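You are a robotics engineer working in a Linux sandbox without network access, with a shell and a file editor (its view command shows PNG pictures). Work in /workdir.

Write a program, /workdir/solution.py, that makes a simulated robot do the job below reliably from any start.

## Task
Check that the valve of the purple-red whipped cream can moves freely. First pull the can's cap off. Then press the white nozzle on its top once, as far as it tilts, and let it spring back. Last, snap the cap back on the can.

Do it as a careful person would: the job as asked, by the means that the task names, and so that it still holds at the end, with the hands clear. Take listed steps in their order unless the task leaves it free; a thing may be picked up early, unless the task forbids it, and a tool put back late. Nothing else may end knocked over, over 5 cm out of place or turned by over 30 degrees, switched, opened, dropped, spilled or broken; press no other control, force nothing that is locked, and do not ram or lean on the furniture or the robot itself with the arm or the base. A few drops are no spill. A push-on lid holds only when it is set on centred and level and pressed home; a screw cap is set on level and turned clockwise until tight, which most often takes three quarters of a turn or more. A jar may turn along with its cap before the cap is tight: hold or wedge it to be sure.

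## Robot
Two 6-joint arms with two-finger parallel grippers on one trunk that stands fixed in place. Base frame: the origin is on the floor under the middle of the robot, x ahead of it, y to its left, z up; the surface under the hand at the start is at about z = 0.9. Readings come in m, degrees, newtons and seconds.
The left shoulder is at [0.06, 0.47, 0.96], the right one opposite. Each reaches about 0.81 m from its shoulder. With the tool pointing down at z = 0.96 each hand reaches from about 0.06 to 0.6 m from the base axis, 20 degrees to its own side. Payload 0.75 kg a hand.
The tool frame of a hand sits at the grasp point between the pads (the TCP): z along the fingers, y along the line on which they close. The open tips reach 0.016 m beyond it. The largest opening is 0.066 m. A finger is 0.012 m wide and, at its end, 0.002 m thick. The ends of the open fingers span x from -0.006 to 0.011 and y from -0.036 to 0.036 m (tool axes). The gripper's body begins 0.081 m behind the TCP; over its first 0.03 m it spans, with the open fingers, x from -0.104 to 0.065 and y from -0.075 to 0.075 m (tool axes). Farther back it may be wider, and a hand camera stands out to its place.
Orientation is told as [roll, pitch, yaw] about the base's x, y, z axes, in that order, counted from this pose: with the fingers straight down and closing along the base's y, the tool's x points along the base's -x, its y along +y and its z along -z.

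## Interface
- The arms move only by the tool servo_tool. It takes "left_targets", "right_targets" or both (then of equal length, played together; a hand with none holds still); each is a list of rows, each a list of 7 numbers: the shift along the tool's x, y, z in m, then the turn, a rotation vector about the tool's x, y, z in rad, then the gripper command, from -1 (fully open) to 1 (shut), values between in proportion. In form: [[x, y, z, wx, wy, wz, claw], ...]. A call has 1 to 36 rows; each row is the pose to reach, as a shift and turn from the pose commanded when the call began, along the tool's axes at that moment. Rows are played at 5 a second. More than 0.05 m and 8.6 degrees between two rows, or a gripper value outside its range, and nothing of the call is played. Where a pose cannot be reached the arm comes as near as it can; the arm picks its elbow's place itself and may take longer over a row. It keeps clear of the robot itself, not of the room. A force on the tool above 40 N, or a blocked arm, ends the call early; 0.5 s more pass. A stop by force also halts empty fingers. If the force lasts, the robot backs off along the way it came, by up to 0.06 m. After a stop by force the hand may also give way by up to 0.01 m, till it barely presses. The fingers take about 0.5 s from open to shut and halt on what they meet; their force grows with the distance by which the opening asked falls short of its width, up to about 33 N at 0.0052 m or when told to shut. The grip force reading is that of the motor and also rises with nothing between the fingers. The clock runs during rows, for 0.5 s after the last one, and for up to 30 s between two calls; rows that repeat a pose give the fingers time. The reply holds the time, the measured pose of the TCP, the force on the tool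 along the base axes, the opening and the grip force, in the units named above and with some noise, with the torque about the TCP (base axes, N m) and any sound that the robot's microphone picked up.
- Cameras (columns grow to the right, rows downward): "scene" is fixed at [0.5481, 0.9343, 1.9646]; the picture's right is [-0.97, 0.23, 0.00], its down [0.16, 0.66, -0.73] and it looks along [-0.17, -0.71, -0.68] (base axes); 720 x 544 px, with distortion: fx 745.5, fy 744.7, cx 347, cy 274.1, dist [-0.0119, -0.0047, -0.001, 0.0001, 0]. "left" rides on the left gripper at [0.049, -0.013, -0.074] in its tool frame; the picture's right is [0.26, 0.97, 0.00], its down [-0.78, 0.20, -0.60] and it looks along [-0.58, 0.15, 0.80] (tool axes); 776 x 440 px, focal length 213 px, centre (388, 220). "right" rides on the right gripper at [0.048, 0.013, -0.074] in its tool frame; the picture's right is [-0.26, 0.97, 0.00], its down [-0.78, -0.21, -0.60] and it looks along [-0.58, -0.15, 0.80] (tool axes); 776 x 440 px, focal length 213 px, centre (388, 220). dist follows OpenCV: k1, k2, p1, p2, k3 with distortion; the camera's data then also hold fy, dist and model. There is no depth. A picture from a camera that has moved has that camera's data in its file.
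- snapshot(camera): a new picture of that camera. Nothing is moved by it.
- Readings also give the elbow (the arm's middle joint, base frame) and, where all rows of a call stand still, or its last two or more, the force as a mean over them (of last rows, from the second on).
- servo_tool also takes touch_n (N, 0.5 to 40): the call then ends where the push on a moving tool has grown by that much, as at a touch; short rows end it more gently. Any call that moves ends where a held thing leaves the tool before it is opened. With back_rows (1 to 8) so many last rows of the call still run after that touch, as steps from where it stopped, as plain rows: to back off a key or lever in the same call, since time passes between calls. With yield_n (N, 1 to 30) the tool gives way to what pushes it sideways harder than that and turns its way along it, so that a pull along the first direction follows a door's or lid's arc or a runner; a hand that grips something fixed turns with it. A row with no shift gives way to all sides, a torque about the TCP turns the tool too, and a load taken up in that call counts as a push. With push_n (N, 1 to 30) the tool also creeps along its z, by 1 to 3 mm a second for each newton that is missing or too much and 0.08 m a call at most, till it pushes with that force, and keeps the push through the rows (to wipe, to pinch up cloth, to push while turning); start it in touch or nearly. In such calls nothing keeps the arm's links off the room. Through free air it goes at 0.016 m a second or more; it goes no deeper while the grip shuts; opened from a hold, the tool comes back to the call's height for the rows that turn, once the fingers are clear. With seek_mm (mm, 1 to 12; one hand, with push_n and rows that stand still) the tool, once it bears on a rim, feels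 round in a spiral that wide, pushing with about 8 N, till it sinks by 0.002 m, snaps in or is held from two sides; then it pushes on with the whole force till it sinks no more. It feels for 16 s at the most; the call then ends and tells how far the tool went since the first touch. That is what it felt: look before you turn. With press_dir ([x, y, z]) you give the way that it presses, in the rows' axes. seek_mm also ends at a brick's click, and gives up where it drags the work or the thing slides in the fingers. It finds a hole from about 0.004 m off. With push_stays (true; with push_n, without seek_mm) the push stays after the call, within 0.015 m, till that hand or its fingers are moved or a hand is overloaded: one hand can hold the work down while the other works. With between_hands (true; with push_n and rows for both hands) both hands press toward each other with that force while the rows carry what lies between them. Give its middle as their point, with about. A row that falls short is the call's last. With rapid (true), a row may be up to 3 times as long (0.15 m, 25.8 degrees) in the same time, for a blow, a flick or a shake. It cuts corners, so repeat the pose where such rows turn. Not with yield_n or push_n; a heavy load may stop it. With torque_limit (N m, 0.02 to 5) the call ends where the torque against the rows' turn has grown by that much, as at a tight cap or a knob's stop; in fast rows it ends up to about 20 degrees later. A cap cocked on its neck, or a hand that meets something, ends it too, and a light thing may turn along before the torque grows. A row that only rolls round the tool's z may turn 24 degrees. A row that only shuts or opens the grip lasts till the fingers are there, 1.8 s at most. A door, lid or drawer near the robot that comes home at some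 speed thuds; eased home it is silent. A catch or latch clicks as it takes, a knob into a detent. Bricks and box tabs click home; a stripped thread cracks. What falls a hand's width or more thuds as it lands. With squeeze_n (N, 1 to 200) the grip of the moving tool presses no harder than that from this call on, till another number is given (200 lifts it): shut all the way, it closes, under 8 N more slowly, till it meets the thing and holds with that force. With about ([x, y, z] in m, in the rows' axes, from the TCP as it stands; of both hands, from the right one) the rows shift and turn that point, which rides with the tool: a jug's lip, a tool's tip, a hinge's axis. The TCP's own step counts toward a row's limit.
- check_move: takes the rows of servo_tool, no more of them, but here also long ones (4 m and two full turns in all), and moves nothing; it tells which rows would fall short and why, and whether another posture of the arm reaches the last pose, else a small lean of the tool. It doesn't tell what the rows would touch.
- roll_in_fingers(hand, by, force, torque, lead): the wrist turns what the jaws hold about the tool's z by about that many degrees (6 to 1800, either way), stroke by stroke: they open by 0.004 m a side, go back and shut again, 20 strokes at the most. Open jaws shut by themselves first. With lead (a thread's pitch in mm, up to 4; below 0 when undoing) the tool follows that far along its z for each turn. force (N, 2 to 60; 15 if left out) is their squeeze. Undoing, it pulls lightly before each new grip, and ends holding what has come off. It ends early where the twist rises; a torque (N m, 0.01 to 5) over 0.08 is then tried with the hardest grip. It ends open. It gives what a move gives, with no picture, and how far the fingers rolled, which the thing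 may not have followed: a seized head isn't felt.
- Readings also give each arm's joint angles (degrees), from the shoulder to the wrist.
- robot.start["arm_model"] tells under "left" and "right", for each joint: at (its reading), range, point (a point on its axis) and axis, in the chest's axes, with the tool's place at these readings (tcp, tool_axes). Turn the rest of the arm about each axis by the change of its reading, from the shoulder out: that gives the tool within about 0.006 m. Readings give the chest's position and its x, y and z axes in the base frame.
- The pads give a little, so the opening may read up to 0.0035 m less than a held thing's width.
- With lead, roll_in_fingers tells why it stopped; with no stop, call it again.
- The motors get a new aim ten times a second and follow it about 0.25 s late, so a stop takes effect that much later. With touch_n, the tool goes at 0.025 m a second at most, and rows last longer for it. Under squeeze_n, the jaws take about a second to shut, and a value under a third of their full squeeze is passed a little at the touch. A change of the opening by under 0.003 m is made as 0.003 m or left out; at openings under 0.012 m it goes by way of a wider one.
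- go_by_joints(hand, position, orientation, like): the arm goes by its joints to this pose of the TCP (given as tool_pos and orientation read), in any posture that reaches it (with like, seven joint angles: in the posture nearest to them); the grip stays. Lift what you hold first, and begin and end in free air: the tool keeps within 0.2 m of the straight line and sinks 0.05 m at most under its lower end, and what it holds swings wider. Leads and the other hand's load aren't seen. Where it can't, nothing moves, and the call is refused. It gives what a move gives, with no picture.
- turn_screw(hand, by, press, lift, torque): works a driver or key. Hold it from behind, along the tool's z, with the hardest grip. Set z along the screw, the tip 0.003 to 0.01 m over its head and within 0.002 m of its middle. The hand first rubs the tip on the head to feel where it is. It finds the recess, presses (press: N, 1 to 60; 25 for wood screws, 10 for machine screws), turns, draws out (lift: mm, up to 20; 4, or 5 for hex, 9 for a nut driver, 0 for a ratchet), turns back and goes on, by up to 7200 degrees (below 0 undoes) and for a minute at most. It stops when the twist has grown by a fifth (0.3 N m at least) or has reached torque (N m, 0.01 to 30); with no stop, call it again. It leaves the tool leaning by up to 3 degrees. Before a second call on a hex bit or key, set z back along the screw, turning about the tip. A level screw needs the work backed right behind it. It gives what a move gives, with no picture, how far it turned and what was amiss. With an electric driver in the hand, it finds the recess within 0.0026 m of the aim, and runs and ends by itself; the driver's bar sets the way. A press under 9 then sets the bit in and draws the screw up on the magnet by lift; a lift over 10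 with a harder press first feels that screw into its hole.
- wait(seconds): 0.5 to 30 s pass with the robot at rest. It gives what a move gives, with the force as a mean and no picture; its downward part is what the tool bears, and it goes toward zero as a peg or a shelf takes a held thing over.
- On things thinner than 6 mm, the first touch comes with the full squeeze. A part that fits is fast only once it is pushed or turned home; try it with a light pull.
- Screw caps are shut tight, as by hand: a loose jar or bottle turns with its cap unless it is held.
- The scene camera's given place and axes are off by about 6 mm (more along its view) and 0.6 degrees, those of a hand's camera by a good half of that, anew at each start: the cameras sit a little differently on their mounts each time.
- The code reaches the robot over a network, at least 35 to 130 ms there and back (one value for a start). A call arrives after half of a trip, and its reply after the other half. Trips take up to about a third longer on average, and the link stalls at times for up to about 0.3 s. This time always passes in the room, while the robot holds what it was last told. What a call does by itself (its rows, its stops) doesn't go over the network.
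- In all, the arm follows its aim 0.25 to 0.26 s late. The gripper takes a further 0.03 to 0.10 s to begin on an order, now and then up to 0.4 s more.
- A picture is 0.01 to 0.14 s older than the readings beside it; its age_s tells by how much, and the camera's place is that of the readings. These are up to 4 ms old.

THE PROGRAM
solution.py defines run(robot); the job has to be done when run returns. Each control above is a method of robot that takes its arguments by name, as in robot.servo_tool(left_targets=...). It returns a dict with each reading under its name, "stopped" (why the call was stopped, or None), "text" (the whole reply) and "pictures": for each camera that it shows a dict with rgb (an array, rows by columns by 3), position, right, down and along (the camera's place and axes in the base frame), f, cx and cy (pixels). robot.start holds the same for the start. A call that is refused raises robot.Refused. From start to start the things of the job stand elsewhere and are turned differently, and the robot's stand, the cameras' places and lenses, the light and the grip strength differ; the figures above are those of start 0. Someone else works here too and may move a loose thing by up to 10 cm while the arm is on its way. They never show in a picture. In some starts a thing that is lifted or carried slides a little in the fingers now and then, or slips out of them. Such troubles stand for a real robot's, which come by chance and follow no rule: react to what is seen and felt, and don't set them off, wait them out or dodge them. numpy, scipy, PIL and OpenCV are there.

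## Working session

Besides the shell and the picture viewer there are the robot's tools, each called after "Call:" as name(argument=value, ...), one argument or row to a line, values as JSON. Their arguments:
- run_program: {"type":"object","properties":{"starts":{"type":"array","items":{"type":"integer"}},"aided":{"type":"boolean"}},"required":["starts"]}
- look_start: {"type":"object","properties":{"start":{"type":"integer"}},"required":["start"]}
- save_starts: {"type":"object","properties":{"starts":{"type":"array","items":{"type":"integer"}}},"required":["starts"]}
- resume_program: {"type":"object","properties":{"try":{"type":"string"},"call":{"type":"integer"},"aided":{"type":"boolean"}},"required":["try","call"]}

Start 0 reads:
clock: 0.0
left_tool_pos: [0.3008, 0.4701, 1.1866]
left_orientation: [0.0, 0.3, -0.1]
left_wrist_force: [-1.1, -0.5, -0.3]
left_ft_torque: [-0.02, 0.02, -0.02]
left_opening: 0.066
left_grip_force: 0.1
left_joint angles: [0.0, -17.2, 0.0, 83.2, -0.1, 114.4, -0.2]
left_elbow: [0.0281, 0.4701, 1.2639]
right_tool_pos: [0.2773, -0.3132, 1.191]
right_orientation: [-0.2, 0.4, 0.1]
right_wrist_force: [0.5, 0.4, 0.6]
right_ft_torque: [-0.02, 0.01, 0.01]
right_opening: 0.066
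right_grip_force: 0.1
right_joint angles: [35.7, -11.9, 0.0, 77.2, 0.1, 115.1, 35.7]
right_elbow: [0.0571, -0.472, 1.266]
chest position: [-0.0001, -0.0, 0.9599]
chest axes: [[1.0, -0.0002, 0.0], [0.0002, 1.0, 0.0], [0.0, 0.0, 1.0]]
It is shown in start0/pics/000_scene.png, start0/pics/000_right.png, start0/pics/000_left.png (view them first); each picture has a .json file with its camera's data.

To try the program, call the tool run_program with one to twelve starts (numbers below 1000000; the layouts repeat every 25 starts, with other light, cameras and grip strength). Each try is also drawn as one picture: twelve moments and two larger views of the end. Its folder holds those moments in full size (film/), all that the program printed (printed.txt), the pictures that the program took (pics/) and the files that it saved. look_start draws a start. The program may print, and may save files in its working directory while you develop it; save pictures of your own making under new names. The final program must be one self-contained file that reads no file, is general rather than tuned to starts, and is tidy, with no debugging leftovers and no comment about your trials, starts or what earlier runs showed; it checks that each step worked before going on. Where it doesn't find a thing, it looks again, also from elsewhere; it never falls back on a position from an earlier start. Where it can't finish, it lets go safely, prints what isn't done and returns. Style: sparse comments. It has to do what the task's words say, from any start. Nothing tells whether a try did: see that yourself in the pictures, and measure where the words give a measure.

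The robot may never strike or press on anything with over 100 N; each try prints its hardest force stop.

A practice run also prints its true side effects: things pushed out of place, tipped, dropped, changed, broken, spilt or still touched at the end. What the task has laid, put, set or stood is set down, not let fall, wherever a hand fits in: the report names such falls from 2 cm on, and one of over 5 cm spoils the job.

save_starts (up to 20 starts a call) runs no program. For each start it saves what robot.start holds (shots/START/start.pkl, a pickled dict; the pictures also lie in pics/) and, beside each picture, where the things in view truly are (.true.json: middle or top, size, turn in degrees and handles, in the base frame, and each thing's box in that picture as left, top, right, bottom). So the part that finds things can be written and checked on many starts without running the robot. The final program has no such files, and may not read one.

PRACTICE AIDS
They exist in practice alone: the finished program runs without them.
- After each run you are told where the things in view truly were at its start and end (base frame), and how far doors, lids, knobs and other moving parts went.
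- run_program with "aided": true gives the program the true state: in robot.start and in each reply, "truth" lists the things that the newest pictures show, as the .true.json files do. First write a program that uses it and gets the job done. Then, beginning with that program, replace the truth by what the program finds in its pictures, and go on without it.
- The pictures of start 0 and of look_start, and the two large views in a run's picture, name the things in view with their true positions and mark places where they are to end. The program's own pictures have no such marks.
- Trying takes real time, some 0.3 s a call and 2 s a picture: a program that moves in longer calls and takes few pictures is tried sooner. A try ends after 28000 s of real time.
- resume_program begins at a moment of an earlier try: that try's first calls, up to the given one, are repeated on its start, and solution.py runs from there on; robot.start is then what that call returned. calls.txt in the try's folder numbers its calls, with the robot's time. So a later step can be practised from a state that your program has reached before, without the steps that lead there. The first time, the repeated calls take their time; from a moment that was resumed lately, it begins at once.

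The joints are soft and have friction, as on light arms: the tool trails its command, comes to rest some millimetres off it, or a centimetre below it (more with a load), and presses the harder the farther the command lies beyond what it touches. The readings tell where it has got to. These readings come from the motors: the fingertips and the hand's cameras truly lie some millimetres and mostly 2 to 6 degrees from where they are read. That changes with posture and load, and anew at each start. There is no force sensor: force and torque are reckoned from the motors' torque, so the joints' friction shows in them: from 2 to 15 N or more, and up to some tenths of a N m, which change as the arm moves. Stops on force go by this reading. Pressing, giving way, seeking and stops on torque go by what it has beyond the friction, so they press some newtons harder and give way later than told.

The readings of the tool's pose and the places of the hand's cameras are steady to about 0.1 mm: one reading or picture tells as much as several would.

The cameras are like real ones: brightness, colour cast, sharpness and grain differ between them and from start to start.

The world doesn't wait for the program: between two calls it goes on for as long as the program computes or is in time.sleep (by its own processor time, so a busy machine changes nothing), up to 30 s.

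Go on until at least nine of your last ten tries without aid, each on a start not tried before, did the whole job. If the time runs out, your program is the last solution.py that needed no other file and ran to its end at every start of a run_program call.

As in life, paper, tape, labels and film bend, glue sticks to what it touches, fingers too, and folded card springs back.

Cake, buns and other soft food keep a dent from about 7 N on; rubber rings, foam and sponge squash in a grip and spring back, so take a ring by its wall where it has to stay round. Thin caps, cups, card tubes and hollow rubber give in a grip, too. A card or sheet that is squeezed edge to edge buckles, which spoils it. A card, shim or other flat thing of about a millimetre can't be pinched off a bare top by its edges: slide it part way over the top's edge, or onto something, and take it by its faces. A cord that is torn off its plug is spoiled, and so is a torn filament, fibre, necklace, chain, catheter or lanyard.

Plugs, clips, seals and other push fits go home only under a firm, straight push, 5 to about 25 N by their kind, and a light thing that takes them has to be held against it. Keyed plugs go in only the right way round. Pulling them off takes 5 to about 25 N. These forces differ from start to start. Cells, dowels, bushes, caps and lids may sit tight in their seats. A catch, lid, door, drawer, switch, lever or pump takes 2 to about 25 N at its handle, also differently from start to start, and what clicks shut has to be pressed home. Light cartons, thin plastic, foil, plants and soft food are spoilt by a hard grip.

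```bash
cd /workdir; ls -laR . | head -50; cat start0/pics/*.json; nproc; free -g; python3 -c "import cv2, scipy, numpy; print(cv2.__version__, scipy.__version__, numpy.__version__)"; pip list 2>/dev/null
```

```text
.:
total 16
drwxr-xr-x  4 agent agent 4096 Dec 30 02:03 .
drwxr-xr-x 22 root  root  4096 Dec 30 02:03 ..
drwxr-xr-x  2 agent agent 4096 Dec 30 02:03 pics
drwxr-xr-x  3 agent agent 4096 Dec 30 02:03 start0

./pics:
total 8
drwxr-xr-x 2 agent agent 4096 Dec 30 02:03 .
drwxr-xr-x 4 agent agent 4096 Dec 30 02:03 ..

./start0:
total 12
drwxr-xr-x 3 agent agent 4096 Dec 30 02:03 .
drwxr-xr-x 4 agent agent 4096 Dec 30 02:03 ..
drwxr-xr-x 2 agent agent 4096 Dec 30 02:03 pics

./start0/pics:
total 1424
drwxr-xr-x 2 agent agent   4096 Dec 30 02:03 .
drwxr-xr-x 3 agent agent   4096 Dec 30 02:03 ..
-rw-r--r-- 1 agent agent    197 Jan  1  1970 000_left.json
-rw-r--r-- 1 agent agent 500455 Jan  1  1970 000_left.png
-rw-r--r-- 1 agent agent    201 Jan  1  1970 000_right.json
-rw-r--r-- 1 agent agent 397371 Jan  1  1970 000_right.png
-rw-r--r-- 1 agent agent    277 Jan  1  1970 000_scene.json
-rw-r--r-- 1 agent agent 532463 Jan  1  1970 000_scene.png
{"position": [0.2533, 0.4576, 1.2605], "right": [-0.2547, 0.967, 0.0002], "down": [0.7781, 0.2049, 0.5939], "along": [0.5742, 0.1515, -0.8045], "f": 212.7, "cx": 388.0, "cy": 220.0, "age_s": 0.051}{"position": [0.2283, -0.3004, 1.2655], "right": [0.2543, 0.9671, -0.0057], "down": [0.7791, -0.2013, 0.5938], "along": [0.5731, -0.1553, -0.8047], "f": 212.7, "cx": 388.0, "cy": 220.0, "age_s": 0.055}{"position": [0.5481, 0.9343, 1.9646], "right": [-0.9723, 0.2337, 0.0], "down": [0.1598, 0.6646, -0.7299], "along": [-0.1706, -0.7097, -0.6835], "f": 745.5, "cx": 347.0, "cy": 274.1, "fy": 744.7, "dist": [-0.0119, -0.0047, -0.001, 0.0001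, 0], "model": "radial", "age_s": 0.061}2
               total        used        free      shared  buff/cache   available
Mem:               3           0           3           0           0           3
Swap:              0           0           0
4.12.0 1.16.1 2.3.5
```

View /workdir/start0/pics/000_scene.png

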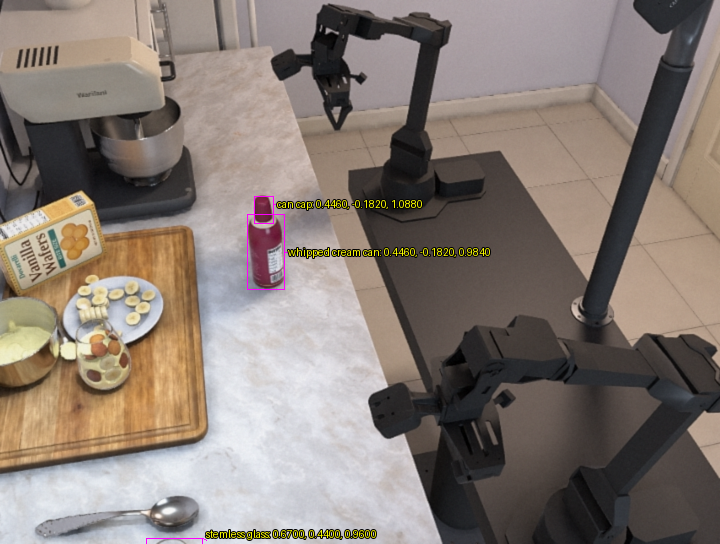

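View /workdir/start0/pics/000_right.png

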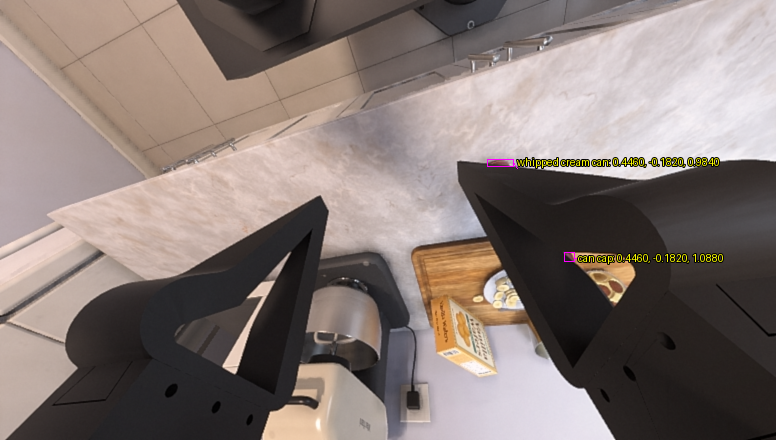

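View /workdir/start0/pics/000_left.png

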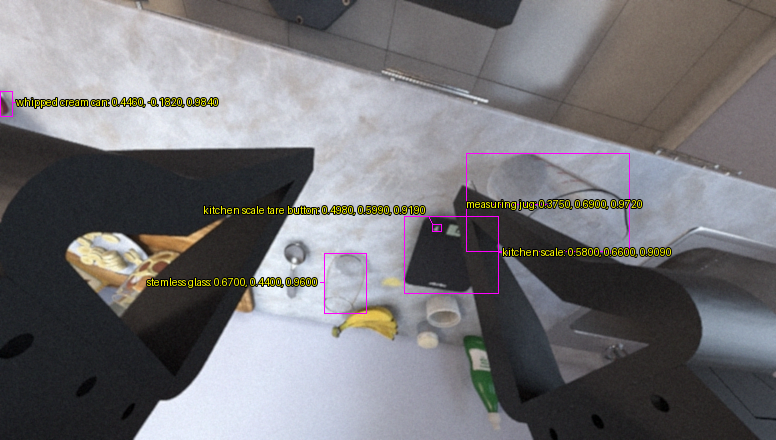

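Call:
save_starts(
  starts=[0,1,2,3,4,5,6,7,8,9,10,11,12],
)

```text
shots/0: start.pkl, pics/000_scene.true.json, pics/000_right.true.json, pics/000_left.true.json
shots/1: start.pkl, pics/000_scene.true.json, pics/000_right.true.json, pics/000_left.true.json
shots/2: start.pkl, pics/000_scene.true.json, pics/000_right.true.json, pics/000_left.true.json
shots/3: start.pkl, pics/000_scene.true.json, pics/000_right.true.json, pics/000_left.true.json
shots/4: start.pkl, pics/000_scene.true.json, pics/000_right.true.json, pics/000_left.true.json
shots/5: start.pkl, pics/000_scene.true.json, pics/000_right.true.json, pics/000_left.true.json
shots/6: start.pkl, pics/000_scene.true.json, pics/000_right.true.json, pics/000_left.true.json
shots/7: start.pkl, pics/000_scene.true.json, pics/000_right.true.json, pics/000_left.true.json
shots/8: start.pkl, pics/000_scene.true.json, pics/000_right.true.json, pics/000_left.true.json
shots/9: start.pkl, pics/000_scene.true.json, pics/000_right.true.json, pics/000_left.true.json
shots/10: start.pkl, pics/000_scene.true.json, pics/000_right.true.json, pics/000_left.true.json
shots/11: start.pkl, pics/000_scene.true.json, pics/000_right.true.json, pics/000_left.true.json
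shots/12: start.pkl, pics/000_scene.true.json, pics/000_right.true.json, pics/000_left.true.json
```

```bash
cd /workdir; ls -R shots/0; cat shots/0/pics/000_scene.true.json; echo; python3 -c "
import pickle, numpy as np
s=pickle.load(open('shots/0/start.pkl','rb'))
for k,v in s.items():
    if k=='pictures':
        for c,p in v.items(): print(c,{kk:(vv if kk!='rgb' else vv.shape) for kk,vv in p.items()})
    else: print(k,':',v)
"
```

```text
shots/0:
pics
start.pkl

shots/0/pics:
000_left.json
000_left.png
000_left.true.json
000_right.json
000_right.png
000_right.true.json
000_scene.json
000_scene.png
000_scene.true.json
{"time_s": 0.0, "things": [{"name": "whipped cream can", "centre": [0.446, -0.182, 0.984], "size": [0.066, 0.066, 0.168], "yaw": -17.0, "tilt": 0, "foot_top_z": [0.9, 1.068], "box": [247, 214, 284, 289]}, {"name": "can cap", "centre": [0.446, -0.182, 1.088], "size": [0.036, 0.035, 0.039], "yaw": -17.0, "tilt": 0, "foot_top_z": [1.068, 1.107], "box": [254, 196, 273, 223]}, {"name": "measuring jug", "centre": [0.375, 0.69, 0.972], "size": [0.173, 0.12, 0.145], "yaw": -80.0, "tilt": 0, "foot_top_z": [0.9, 1.045], "handles": [[0.389, 0.611, 0.98]]}, {"name": "kitchen scale tare button", "centre": [0.498, 0.599, 0.919], "handles": [[0.498, 0.599, 0.921]], "moves": "slides", "axis": [0.0, 0.0, -1.0], "now": -0.0, "shut_open": [0.0, 0.002]}, {"name": "kitchen scale", "centre": [0.58, 0.66, 0.909], "size": [0.17, 0.22, 0.018], "yaw": -86.0, "tilt": 0, "foot_top_z": [0.9, 0.918]}, {"name": "stemless glass", "centre": [0.67, 0.44, 0.96], "size": [0.089, 0.089, 0.12], "yaw": -92.0, "tilt": 0, "foot_top_z": [0.9, 1.02], "box": [146, 538, 202, 560]}]}
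stopped : None
text : clock: 0.0
left_tool_pos: [0.3008, 0.4701, 1.1866]
left_orientation: [0.0, 0.3, -0.1]
left_wrist_force: [-1.1, -0.5, -0.3]
left_ft_torque: [-0.02, 0.02, -0.02]
left_opening: 0.066
left_grip_force: 0.1
left_joint angles: [0.0, -17.2, 0.0, 83.2, -0.1, 114.4, -0.2]
left_elbow: [0.0281, 0.4701, 1.2639]
right_tool_pos: [0.2773, -0.3132, 1.191]
right_orientation: [-0.2, 0.4, 0.1]
right_wrist_force: [0.5, 0.4, 0.6]
right_ft_torque: [-0.02, 0.01, 0.01]
right_opening: 0.066
right_grip_force: 0.1
right_joint angles: [35.7, -11.9, 0.0, 77.2, 0.1, 115.1, 35.7]
right_elbow: [0.0571, -0.472, 1.266]
chest position: [-0.0001, -0.0, 0.9599]
chest axes: [[1.0, -0.0002, 0.0], [0.0002, 1.0, 0.0], [0.0, 0.0, 1.0]]
clock : 0.0
left_tool_pos : [0.3008, 0.4701, 1.1866]
left_orientation : [0.0, 0.3, -0.1]
left_wrist_force : [-1.1, -0.5, -0.3]
left_ft_torque : [-0.02, 0.02, -0.02]
left_opening : 0.066
left_grip_force : 0.1
left_joint angles : [0.0, -17.2, 0.0, 83.2, -0.1, 114.4, -0.2]
left_elbow : [0.0281, 0.4701, 1.2639]
right_tool_pos : [0.2773, -0.3132, 1.191]
right_orientation : [-0.2, 0.4, 0.1]
right_wrist_force : [0.5, 0.4, 0.6]
right_ft_torque : [-0.02, 0.01, 0.01]
right_opening : 0.066
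right_grip_force : 0.1
right_joint angles : [35.7, -11.9, 0.0, 77.2, 0.1, 115.1, 35.7]
right_elbow : [0.0571, -0.472, 1.266]
chest position : [-0.0001, -0.0, 0.9599]
chest axes : [[1.0, -0.0002, 0.0], [0.0002, 1.0, 0.0], [0.0, 0.0, 1.0]]
scene {'position': array([0.5481, 0.9343, 1.9646]), 'right': array([-0.9723,  0.2337,  0.    ]), 'down': array([ 0.1598,  0.6646, -0.7299]), 'along': array([-0.1706, -0.7097, -0.6835]), 'f': 745.5, 'cx': 347.0, 'cy': 274.1, 'fy': 744.7, 'dist': array([-0.0119, -0.0047, -0.001 ,  0.0001,  0.    ]), 'model': 'radial', 'age_s': 0.061, 'rgb': (544, 720, 3)}
right {'position': array([ 0.2283, -0.3004,  1.2655]), 'right': array([ 0.2543,  0.9671, -0.0057]), 'down': array([ 0.7791, -0.2013,  0.5938]), 'along': array([ 0.5731, -0.1553, -0.8047]), 'f': 212.7, 'cx': 388.0, 'cy': 220.0, 'age_s': 0.055, 'rgb': (440, 776, 3)}
left {'position': array([0.2533, 0.4576, 1.2605]), 'right': array([-2.547e-01,  9.670e-01,  2.000e-04]), 'down': array([0.7781, 0.2049, 0.5939]), 'along': array([ 0.5742,  0.1515, -0.8045]), 'f': 212.7, 'cx': 388.0, 'cy': 220.0, 'age_s': 0.051, 'rgb': (440, 776, 3)}
arm_model : {'left': {'at': [-0.03, -17.25, 0.0, 83.21, -0.05, 114.37, -0.21], 'range': [[-175.0, 175.0], [-104.0, 70.0], [0.0, 0.0], [2.0, 178.0], [-175.0, 175.0], [-105.0, 126.0], [-175.0, 175.0]], 'point': [[0.06, 0.47, -0.048], [0.06, 0.47, 0.0], [0.06, 0.47, 0.0], [0.0279, 0.47, 0.3042], [0.2106, 0.4701, 0.3856], [0.3019, 0.4701, 0.4264], [0.3013, 0.4702, 0.3216]], 'axis': [[0.0, 0.0, -1.0], [-0.0005, 1.0, 0.0], [0.0, 0.0, 0.0], [-0.0005, 1.0, 0.0], [-0.9133, -0.0004, -0.4073], [-0.0008, 1.0, 0.0009], [0.0058, -0.0009, 1.0]], 'slides': [False, False, False, False, False, False, False], 'tcp': [0.3008, 0.4703, 0.2266], 'tool_axes': [[-1.0, 0.002, 0.005], [0.002,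 1.0, 0.0008], [-0.005, 0.0009, -1.0]]}, 'right': {'at': [35.74, -11.85, 0.0, 77.23, 0.11, 115.08, 35.68], 'range': [[-175.0, 175.0], [-104.0, 70.0], [0.0, 0.0], [2.0, 178.0], [-175.0, 175.0], [-105.0, 126.0], [-175.0, 175.0]], 'point': [[0.06, -0.47, -0.0481], [0.06, -0.47, 0.0], [0.06, -0.47, 0.0], [0.0573, -0.4719, 0.3058], [0.2049, -0.3657, 0.3892], [0.2787, -0.3126, 0.4308], [0.2779, -0.313, 0.3261]], 'axis': [[0.0, 0.0, 1.0], [-0.5842, 0.8116, 0.0], [0.0, 0.0, 0.0], [-0.5842, 0.8116, 0.0], [0.7379, 0.5311, 0.4166], [-0.5848, 0.8111, 0.0018], [-0.0076, -0.0033, -1.0]], 'slides': [False, False, False, False, False, False, False], 'tcp': [0.2772, -0.3133, 0.2311], 'tool_axes': [[-1.0, -0.0011, 0.0068], [-0.0012, 1.0, -0.0033], [-0.0068, -0.0033, -1.0]]}}
```

Call:
save_starts(
  starts=[13,14,15,16,17,18,19,20,21,22,23,24],
)

```text
shots/13: start.pkl, pics/000_scene.true.json, pics/000_right.true.json, pics/000_left.true.json
shots/14: start.pkl, pics/000_scene.true.json, pics/000_right.true.json, pics/000_left.true.json
shots/15: start.pkl, pics/000_scene.true.json, pics/000_right.true.json, pics/000_left.true.json
shots/16: start.pkl, pics/000_scene.true.json, pics/000_right.true.json, pics/000_left.true.json
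shots/17: start.pkl, pics/000_scene.true.json, pics/000_right.true.json, pics/000_left.true.json
shots/18: start.pkl, pics/000_scene.true.json, pics/000_right.true.json, pics/000_left.true.json
shots/19: start.pkl, pics/000_scene.true.json, pics/000_right.true.json, pics/000_left.true.json
shots/20: start.pkl, pics/000_scene.true.json, pics/000_right.true.json, pics/000_left.true.json
shots/21: start.pkl, pics/000_scene.true.json, pics/000_right.true.json, pics/000_left.true.json
shots/22: start.pkl, pics/000_scene.true.json, pics/000_right.true.json, pics/000_left.true.json
shots/23: start.pkl, pics/000_scene.true.json, pics/000_right.true.json, pics/000_left.true.json
shots/24: start.pkl, pics/000_scene.true.json, pics/000_right.true.json, pics/000_left.true.json
```

```bash
cd /workdir; python3 -c "
import pickle, numpy as np, json, cv2
ims=[]
for i in range(25):
    s=pickle.load(open(f'shots/{i}/start.pkl','rb'))
    th={}
    for c in ['scene','left','right']:
        for t in json.load(open(f'shots/{i}/pics/000_{c}.true.json'))['things']: th.setdefault(t['name'],t)
    print(i,[(k,v['centre'],v.get('size'),v.get('yaw')) for k,v in th.items() if 'can' in k], s['left_tool_pos'], s['right_tool_pos'], s['pictures']['scene']['position'], s['chest position'])
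    print('     ',[(k,v['centre']) for k,v in th.items() if 'can' not in k])
    im=s['pictures']['scene']['rgb'][:,:,::-1].copy()
    cv2.putText(im,str(i),(10,40),0,1.5,(0,0,255),3)
    ims.append(cv2.resize(im,(400,302),interpolation=cv2.INTER_AREA))
cv2.imwrite('pics/all.png',np.vstack([np.hstack(ims[r*5:r*5+5]) for r in range(5)]))
"
```

```text
0 [('whipped cream can', [0.446, -0.182, 0.984], [0.066, 0.066, 0.168], -17.0), ('can cap', [0.446, -0.182, 1.088], [0.036, 0.035, 0.039], -17.0)] [0.3008, 0.4701, 1.1866] [0.2773, -0.3132, 1.191] [0.5481 0.9343 1.9646] [-0.0001, -0.0, 0.9599]
      [('measuring jug', [0.375, 0.69, 0.972]), ('kitchen scale tare button', [0.498, 0.599, 0.919]), ('kitchen scale', [0.58, 0.66, 0.909]), ('stemless glass', [0.67, 0.44, 0.96])]
1 [('whipped cream can', [0.443, -0.074, 0.984], [0.066, 0.066, 0.168], -116.0), ('can cap', [0.443, -0.074, 1.088], [0.036, 0.035, 0.039], -116.0)] [0.3008, 0.4697, 1.1864] [0.3044, -0.1821, 1.19] [0.0417 0.6137 1.6973] [-0.0, -0.0001, 0.9599]
      [('measuring jug', [0.375, 0.64, 0.972]), ('kitchen scale tare button', [0.498, 0.549, 0.919]), ('kitchen scale', [0.58, 0.61, 0.909]), ('stemless glass', [0.67, 0.39, 0.96])]
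2 [('whipped cream can', [0.438, -0.126, 0.984], [0.066, 0.066, 0.168], -76.0), ('can cap', [0.438, -0.126, 1.088], [0.036, 0.035, 0.039], -76.0)] [0.301, 0.4703, 1.186] [0.2724, -0.226, 1.1914] [-0.3127 -0.2968  1.3424] [-0.0001, -0.0001, 0.96]
      [('measuring jug', [0.375, 0.64, 0.972]), ('kitchen scale tare button', [0.498, 0.549, 0.919]), ('kitchen scale', [0.58, 0.61, 0.909]), ('stemless glass', [0.67, 0.39, 0.96])]
3 [('whipped cream can', [0.55, -0.02, 0.984], [0.066, 0.066, 0.168], -132.0), ('can cap', [0.55, -0.02, 1.088], [0.036, 0.035, 0.039], -132.0)] [0.3008, 0.4698, 1.1867] [0.259, -0.1301, 1.1901] [0.02   0.6982 2.0833] [0.0001, 0.0, 0.9602]
      []
4 [('whipped cream can', [0.392, 0.021, 0.984], [0.066, 0.066, 0.168], 73.0), ('can cap', [0.392, 0.021, 1.088], [0.036, 0.035, 0.039], 73.0)] [0.3032, 0.1842, 1.1898] [0.264, -0.1214, 1.1897] [-0.0643  0.3362  1.6117] [0.0001, 0.0, 0.96]
      []
5 [('whipped cream can', [0.405, 0.076, 0.984], [0.066, 0.066, 0.168], 124.0), ('can cap', [0.405, 0.076, 1.088], [0.036, 0.035, 0.039], 124.0)] [0.2804, 0.2173, 1.1906] [0.3006, -0.47, 1.158] [ 0.7117 -0.6915  1.5319] [0.0001, 0.0001, 0.9602]
      [('stand mixer beater', [0.72, -0.56, 1.031])]
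6 [('whipped cream can', [0.448, 0.095, 0.984], [0.066, 0.066, 0.168], -141.0), ('can cap', [0.448, 0.095, 1.088], [0.036, 0.035, 0.039], -141.0)] [0.2961, 0.1957, 1.1904] [0.3003, -0.4703, 1.1588] [-0.2827  0.5628  1.7802] [0.0002, -0.0, 0.96]
      [('stand mixer beater', [0.67, -0.56, 1.031]), ('mixer bowl', [0.67, -0.578, 1.016])]
7 [('whipped cream can', [0.379, -0.115, 0.984], [0.066, 0.066, 0.168], -12.0), ('can cap', [0.379, -0.115, 1.088], [0.036, 0.035, 0.039], -12.0)] [0.3005, 0.47, 1.1875] [0.2956, -0.2965, 1.1912] [0.6366 0.7008 1.5903] [0.0002, -0.0, 0.9602]
      [('measuring jug', [0.375, 0.69, 0.972]), ('kitchen scale tare button', [0.498, 0.599, 0.919]), ('kitchen scale', [0.58, 0.66, 0.909]), ('stemless glass', [0.67, 0.44, 0.96])]
8 [('whipped cream can', [0.477, 0.034, 0.984], [0.066, 0.066, 0.168], 4.0)] [0.3005, 0.47, 1.1583] [0.3007, -0.4699, 1.1579] [ 0.5347 -0.5857  1.8487] [0.0, 0.0001, 0.9602]
      [('measuring jug', [0.375, 0.74, 0.972]), ('kitchen scale tare button', [0.498, 0.649, 0.919]), ('stand mixer beater', [0.67, -0.51, 1.031]), ('mixer bowl', [0.67, -0.528, 1.016]), ('stemless glass', [0.67, 0.49, 0.96]), ('kitchen scale', [0.58, 0.71, 0.909])]
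9 [('whipped cream can', [0.471, -0.095, 0.984], [0.066, 0.066, 0.168], 110.0), ('can cap', [0.471, -0.095, 1.088], [0.036, 0.035, 0.039], 110.0)] [0.3003, 0.4703, 1.1871] [0.2929, -0.1991, 1.1906] [0.8383 0.297  1.7758] [0.0001, 0.0001, 0.96]
      [('measuring jug', [0.375, 0.69, 0.972]), ('kitchen scale tare button', [0.498, 0.599, 0.919]), ('kitchen scale', [0.58, 0.66, 0.909]), ('stemless glass', [0.67, 0.44, 0.96])]
10 [('whipped cream can', [0.376, -0.042, 0.984], [0.066, 0.066, 0.168], -54.0), ('can cap', [0.376, -0.042, 1.088], [0.036, 0.035, 0.039], -54.0)] [0.3003, 0.4706, 1.1888] [0.2948, -0.1973, 1.1906] [-0.0719 -0.1553  1.7918] [0.0001, 0.0001, 0.96]
      [('measuring jug', [0.325, 0.64, 0.972]), ('kitchen scale tare button', [0.448, 0.549, 0.919]), ('kitchen scale', [0.53, 0.61, 0.909]), ('stemless glass', [0.62, 0.39, 0.96]), ('banana slice', [0.635, -0.198, 0.937]), ('top utensil unit drawer', [0.473, 0.48, 0.78])]
11 [('whipped cream can', [0.384, -0.029, 0.984], [0.066, 0.066, 0.168], 55.0), ('can cap', [0.384, -0.029, 1.088], [0.036, 0.035, 0.039], 55.0)] [0.3004, 0.4702, 1.1876] [0.2505, -0.1464, 1.1903] [-0.1351  0.8139  1.9452] [0.0001, 0.0002, 0.96]
      [('measuring jug', [0.425, 0.74, 0.972]), ('kitchen scale tare button', [0.548, 0.649, 0.919])]
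12 [('whipped cream can', [0.435, -0.062, 0.984], [0.066, 0.066, 0.168], 47.0), ('can cap', [0.435, -0.062, 1.088], [0.036, 0.035, 0.039], 47.0)] [0.301, 0.4701, 1.189] [0.2581, -0.1326, 1.1907] [0.7645 0.2781 1.7863] [-0.0001, 0.0001, 0.9599]
      [('measuring jug', [0.425, 0.54, 0.972]), ('kitchen scale tare button', [0.548, 0.449, 0.919]), ('kitchen scale', [0.63, 0.51, 0.909])]
13 [('whipped cream can', [0.42, -0.001, 0.984], [0.066, 0.066, 0.168], 59.0), ('can cap', [0.42, -0.001, 1.088], [0.036, 0.035, 0.039], 59.0)] [0.2565, 0.136, 1.1901] [0.3005, -0.4702, 1.1583] [0.8176 0.2144 1.5885] [-0.0, 0.0, 0.9599]
      [('stand mixer beater', [0.67, -0.66, 1.031]), ('mixer bowl', [0.67, -0.678, 1.016])]
14 [('whipped cream can', [0.418, 0.043, 0.984], [0.066, 0.066, 0.168], -92.0), ('can cap', [0.418, 0.043, 1.088], [0.036, 0.035, 0.039], -92.0)] [0.2547, 0.1396, 1.1903] [0.3002, -0.4697, 1.1588] [-0.3968 -1.1087  2.0956] [-0.0, -0.0, 0.9599]
      [('stand mixer beater', [0.67, -0.61, 1.031]), ('mixer bowl', [0.67, -0.628, 1.016])]
15 [('whipped cream can', [0.393, 0.061, 0.984], [0.066, 0.066, 0.168], 26.0), ('can cap', [0.393, 0.061, 1.088], [0.036, 0.035, 0.039], 26.0)] [0.2599, 0.1294, 1.1902] [0.301, -0.4702, 1.1584] [0.2426 0.7863 1.7031] [-0.0001, -0.0, 0.9601]
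      [('stand mixer beater', [0.62, -0.56, 1.031]), ('mixer bowl', [0.62, -0.578, 1.016]), ('stand mixer head', [0.701, -0.56, 1.186])]
16 [('whipped cream can', [0.403, -0.002, 0.984], [0.066, 0.066, 0.168], 60.0), ('can cap', [0.403, -0.002, 1.088], [0.036, 0.035, 0.039], 60.0)] [0.3005, 0.4701, 1.1862] [0.2566, -0.1354, 1.1901] [0.8344 0.7827 1.8992] [0.0, 0.0, 0.96]
      [('measuring jug', [0.375, 0.64, 0.972]), ('kitchen scale tare button', [0.498, 0.549, 0.919]), ('kitchen scale', [0.58, 0.61, 0.909]), ('stemless glass', [0.67, 0.39, 0.96])]
17 [('whipped cream can', [0.598, 0.012, 0.984], [0.066, 0.066, 0.168], -92.0), ('can cap', [0.598, 0.012, 1.088], [0.036, 0.035, 0.039], -92.0)] [0.2572, 0.1351, 1.1901] [0.2999, -0.4701, 1.1583] [0.1616 0.2547 1.7769] [-0.0001, -0.0002, 0.9599]
      []
18 [('whipped cream can', [0.299, -0.117, 0.984], [0.066, 0.066, 0.168], -4.0), ('can cap', [0.299, -0.117, 1.088], [0.036, 0.035, 0.039], -4.0)] [0.3007, 0.4697, 1.1877] [0.2846, -0.3073, 1.1916] [0.4919 0.7127 1.6489] [-0.0002, 0.0, 0.9601]
      [('measuring jug', [0.325, 0.74, 0.972]), ('kitchen scale tare button', [0.448, 0.649, 0.919]), ('stemless glass', [0.62, 0.49, 0.96]), ('stand mixer beater', [0.62, -0.51, 1.031]), ('kitchen scale', [0.53, 0.71, 0.909]), ('mixer bowl', [0.62, -0.528, 1.016])]
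19 [('whipped cream can', [0.422, 0.001, 0.984], [0.066, 0.066, 0.168], 31.0), ('can cap', [0.422, 0.001, 1.088], [0.036, 0.035, 0.039], 31.0)] [0.3009, 0.4702, 1.1866] [0.2578, -0.1345, 1.1902] [0.3267 0.6331 1.7521] [0.0002, -0.0001, 0.9599]
      [('stemless glass', [0.62, 0.59, 0.96]), ('measuring jug', [0.325, 0.84, 0.972])]
20 [('whipped cream can', [0.517, 0.003, 0.984], [0.066, 0.066, 0.168], -93.0), ('can cap', [0.517, 0.003, 1.088], [0.036, 0.035, 0.039], -93.0)] [0.2551, 0.1384, 1.1903] [0.3007, -0.4698, 1.1582] [-0.2018 -0.8852  1.8033] [0.0001, 0.0, 0.9602]
      [('stand mixer beater', [0.67, -0.51, 1.031]), ('mixer bowl', [0.67, -0.528, 1.016])]
21 [('whipped cream can', [0.358, -0.022, 0.984], [0.066, 0.066, 0.168], -6.0), ('can cap', [0.358, -0.022, 1.088], [0.036, 0.035, 0.039], -6.0)] [0.2636, 0.1221, 1.1903] [0.3001, -0.4706, 1.1588] [-0.38   -0.8365  1.7551] [0.0002, 0.0001, 0.9601]
      [('stand mixer beater', [0.67, -0.61, 1.031]), ('mixer bowl', [0.67, -0.628, 1.016])]
22 [('whipped cream can', [0.497, -0.067, 0.984], [0.066, 0.066, 0.168], -177.0), ('can cap', [0.497, -0.067, 1.088], [0.036, 0.035, 0.039], -177.0)] [0.3004, 0.47, 1.1863] [0.3003, -0.1889, 1.1898] [0.821  0.9725 1.8079] [-0.0, 0.0001, 0.9602]
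      [('measuring jug', [0.375, 0.64, 0.972]), ('kitchen scale tare button', [0.498, 0.549, 0.919]), ('kitchen scale', [0.58, 0.61, 0.909]), ('stemless glass', [0.67, 0.39, 0.96])]
23 [('whipped cream can', [0.394, 0.096, 0.984], [0.066, 0.066, 0.168], -176.0), ('can cap', [0.394, 0.096, 1.088], [0.036, 0.035, 0.039], -176.0)] [0.2741, 0.2249, 1.1907] [0.3001, -0.4698, 1.1581] [-0.1891 -0.9359  1.8047] [-0.0, -0.0001, 0.9598]
      [('stand mixer beater', [0.67, -0.56, 1.031]), ('mixer bowl', [0.67, -0.578, 1.016])]
24 [('whipped cream can', [0.351, -0.084, 0.984], [0.066, 0.066, 0.168], -158.0), ('can cap', [0.351, -0.084, 1.088], [0.036, 0.035, 0.039], -158.0)] [0.3003, 0.4703, 1.1581] [0.2812, -0.2156, 1.2114] [0.6204 0.6837 1.5825] [-0.0001, -0.0, 0.9601]
      [('measuring jug', [0.375, 0.74, 0.972]), ('kitchen scale tare button', [0.498, 0.649, 0.919]), ('stemless glass', [0.67, 0.49, 0.96]), ('kitchen scale', [0.58, 0.71, 0.909])]
```

View /workdir/pics/all.png

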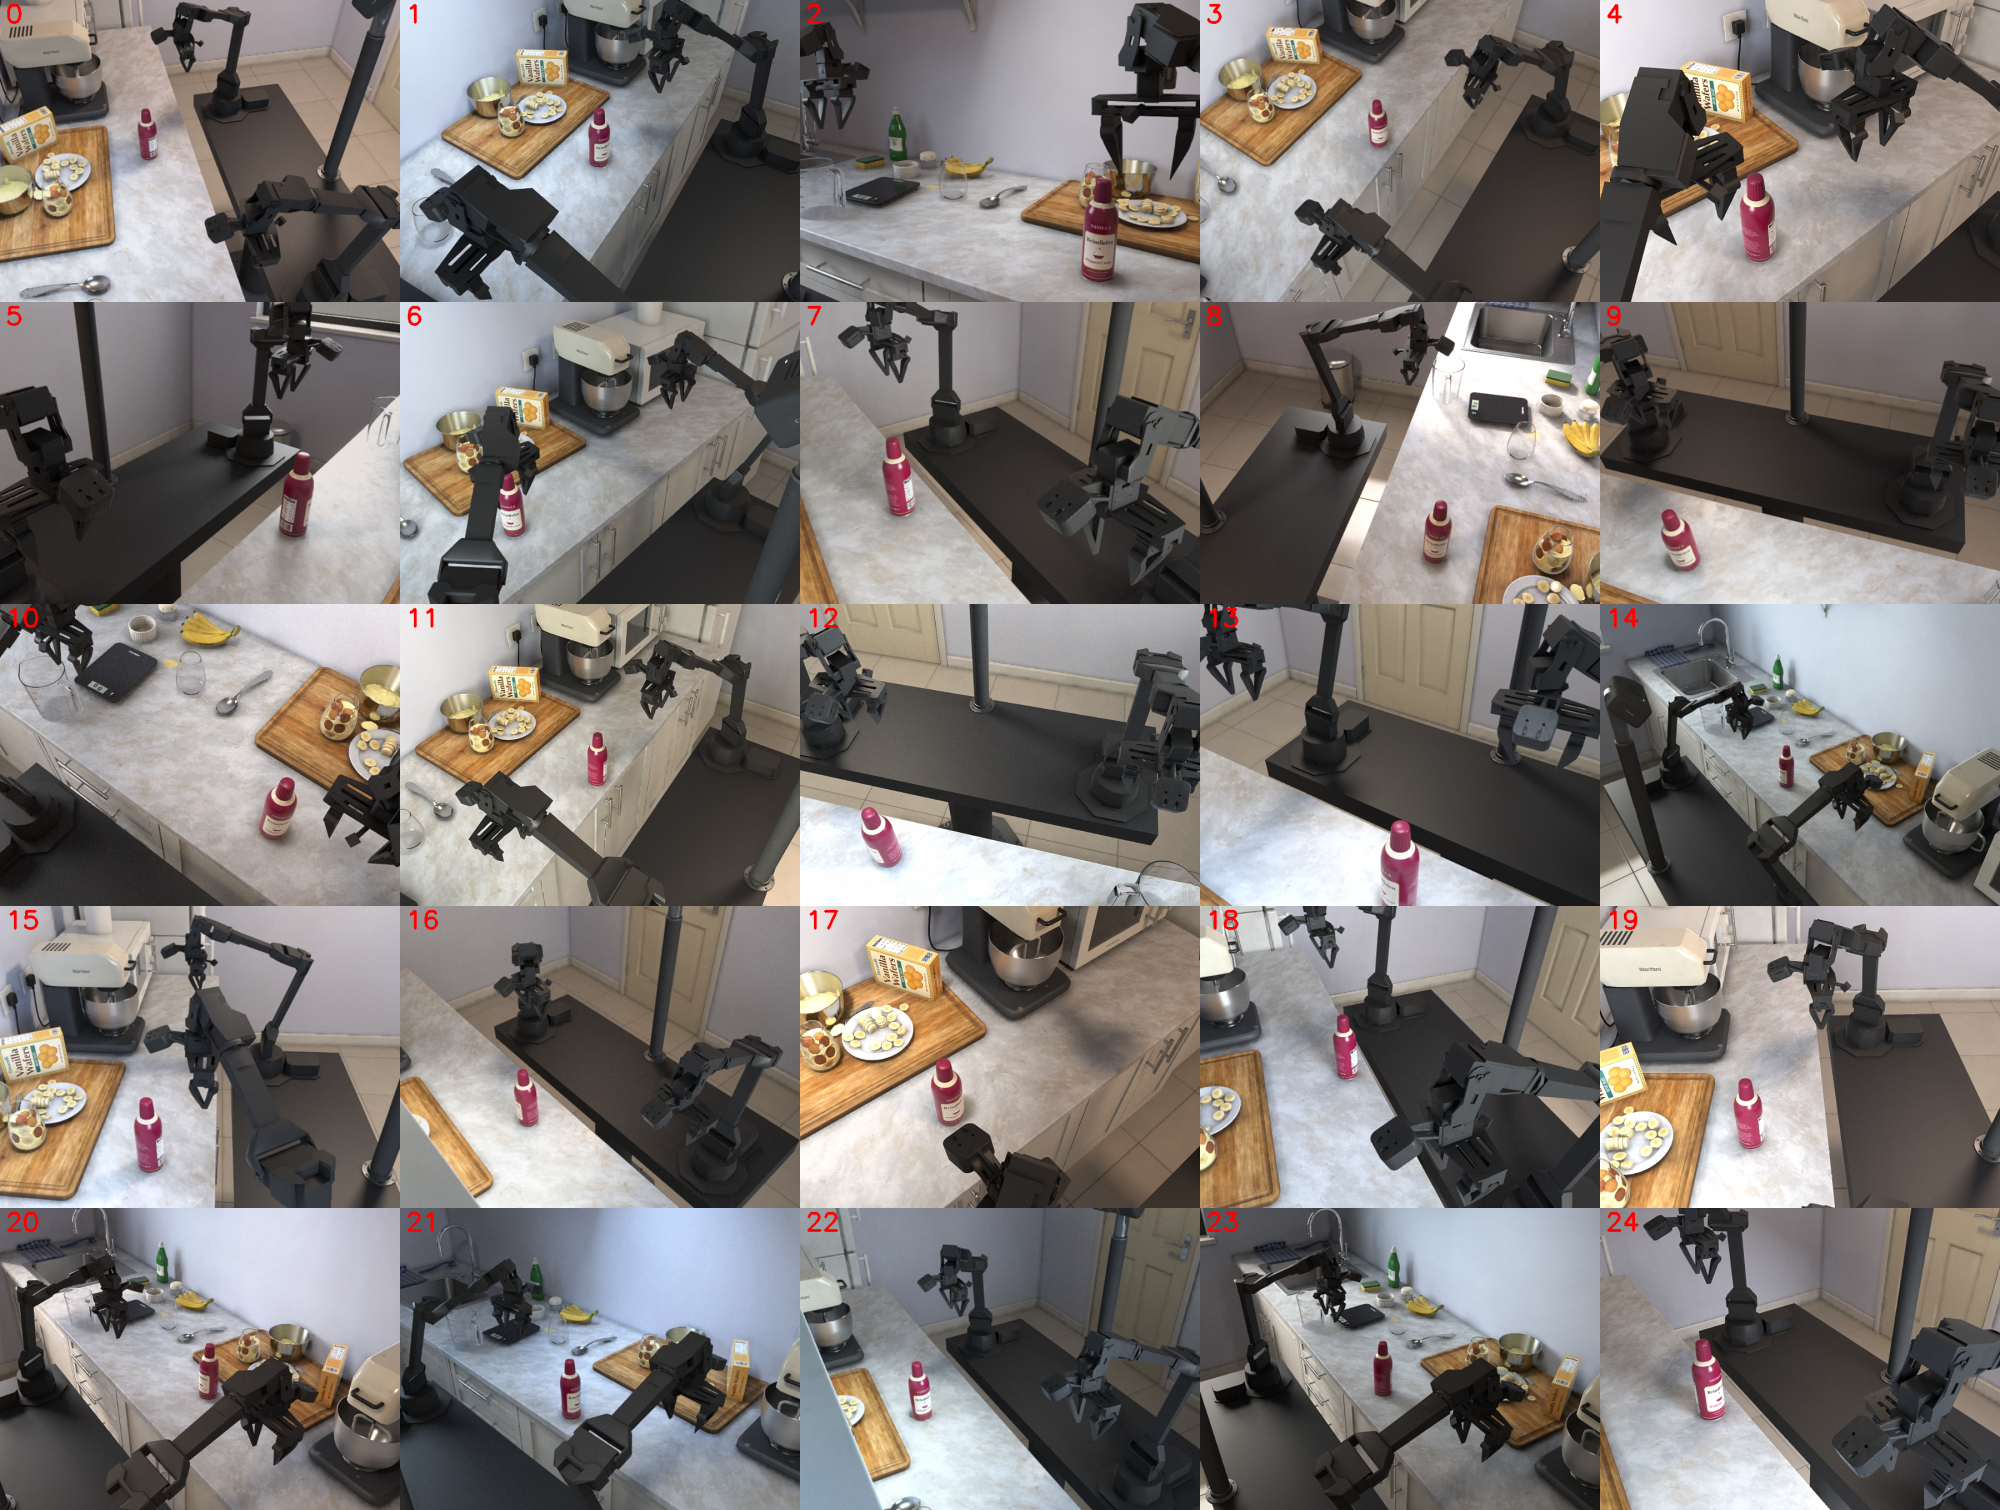

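```bash
cd /workdir; python3 -c "
import pickle, numpy as np, json, cv2
ims=[]
for i in [2,4,5,13,7,24,9,12]:
    s=pickle.load(open(f'shots/{i}/start.pkl','rb'))
    th={t['name']:t for t in json.load(open(f'shots/{i}/pics/000_scene.true.json'))['things']}
    b=th['whipped cream can']['box']; c=th['can cap']['box']
    cx=(b[0]+b[2])//2; cy=(c[1]+b[3])//2
    im=cv2.copyMakeBorder(s['pictures']['scene']['rgb'][:,:,::-1],200,200,200,200,0)
    ims.append(cv2.resize(im[cy+90:cy+310,cx+140:cx+260],None,fx=3.5,fy=3.5,interpolation=cv2.INTER_CUBIC))
cv2.imwrite('pics/zoom.png',np.vstack([np.hstack(ims[:4]),np.hstack(ims[4:])]))
"; cat shots/4/pics/000_left.true.json
```

```text
{"time_s": 0.0, "things": [{"name": "whipped cream can", "centre": [0.392, 0.021, 0.984], "size": [0.066, 0.066, 0.168], "yaw": 73.0, "tilt": 0, "foot_top_z": [0.9, 1.067], "box": [203, 123, 304, 167]}, {"name": "can cap", "centre": [0.392, 0.021, 1.088], "size": [0.036, 0.035, 0.039], "yaw": 73.0, "tilt": 0, "foot_top_z": [1.068, 1.107]}]}
```

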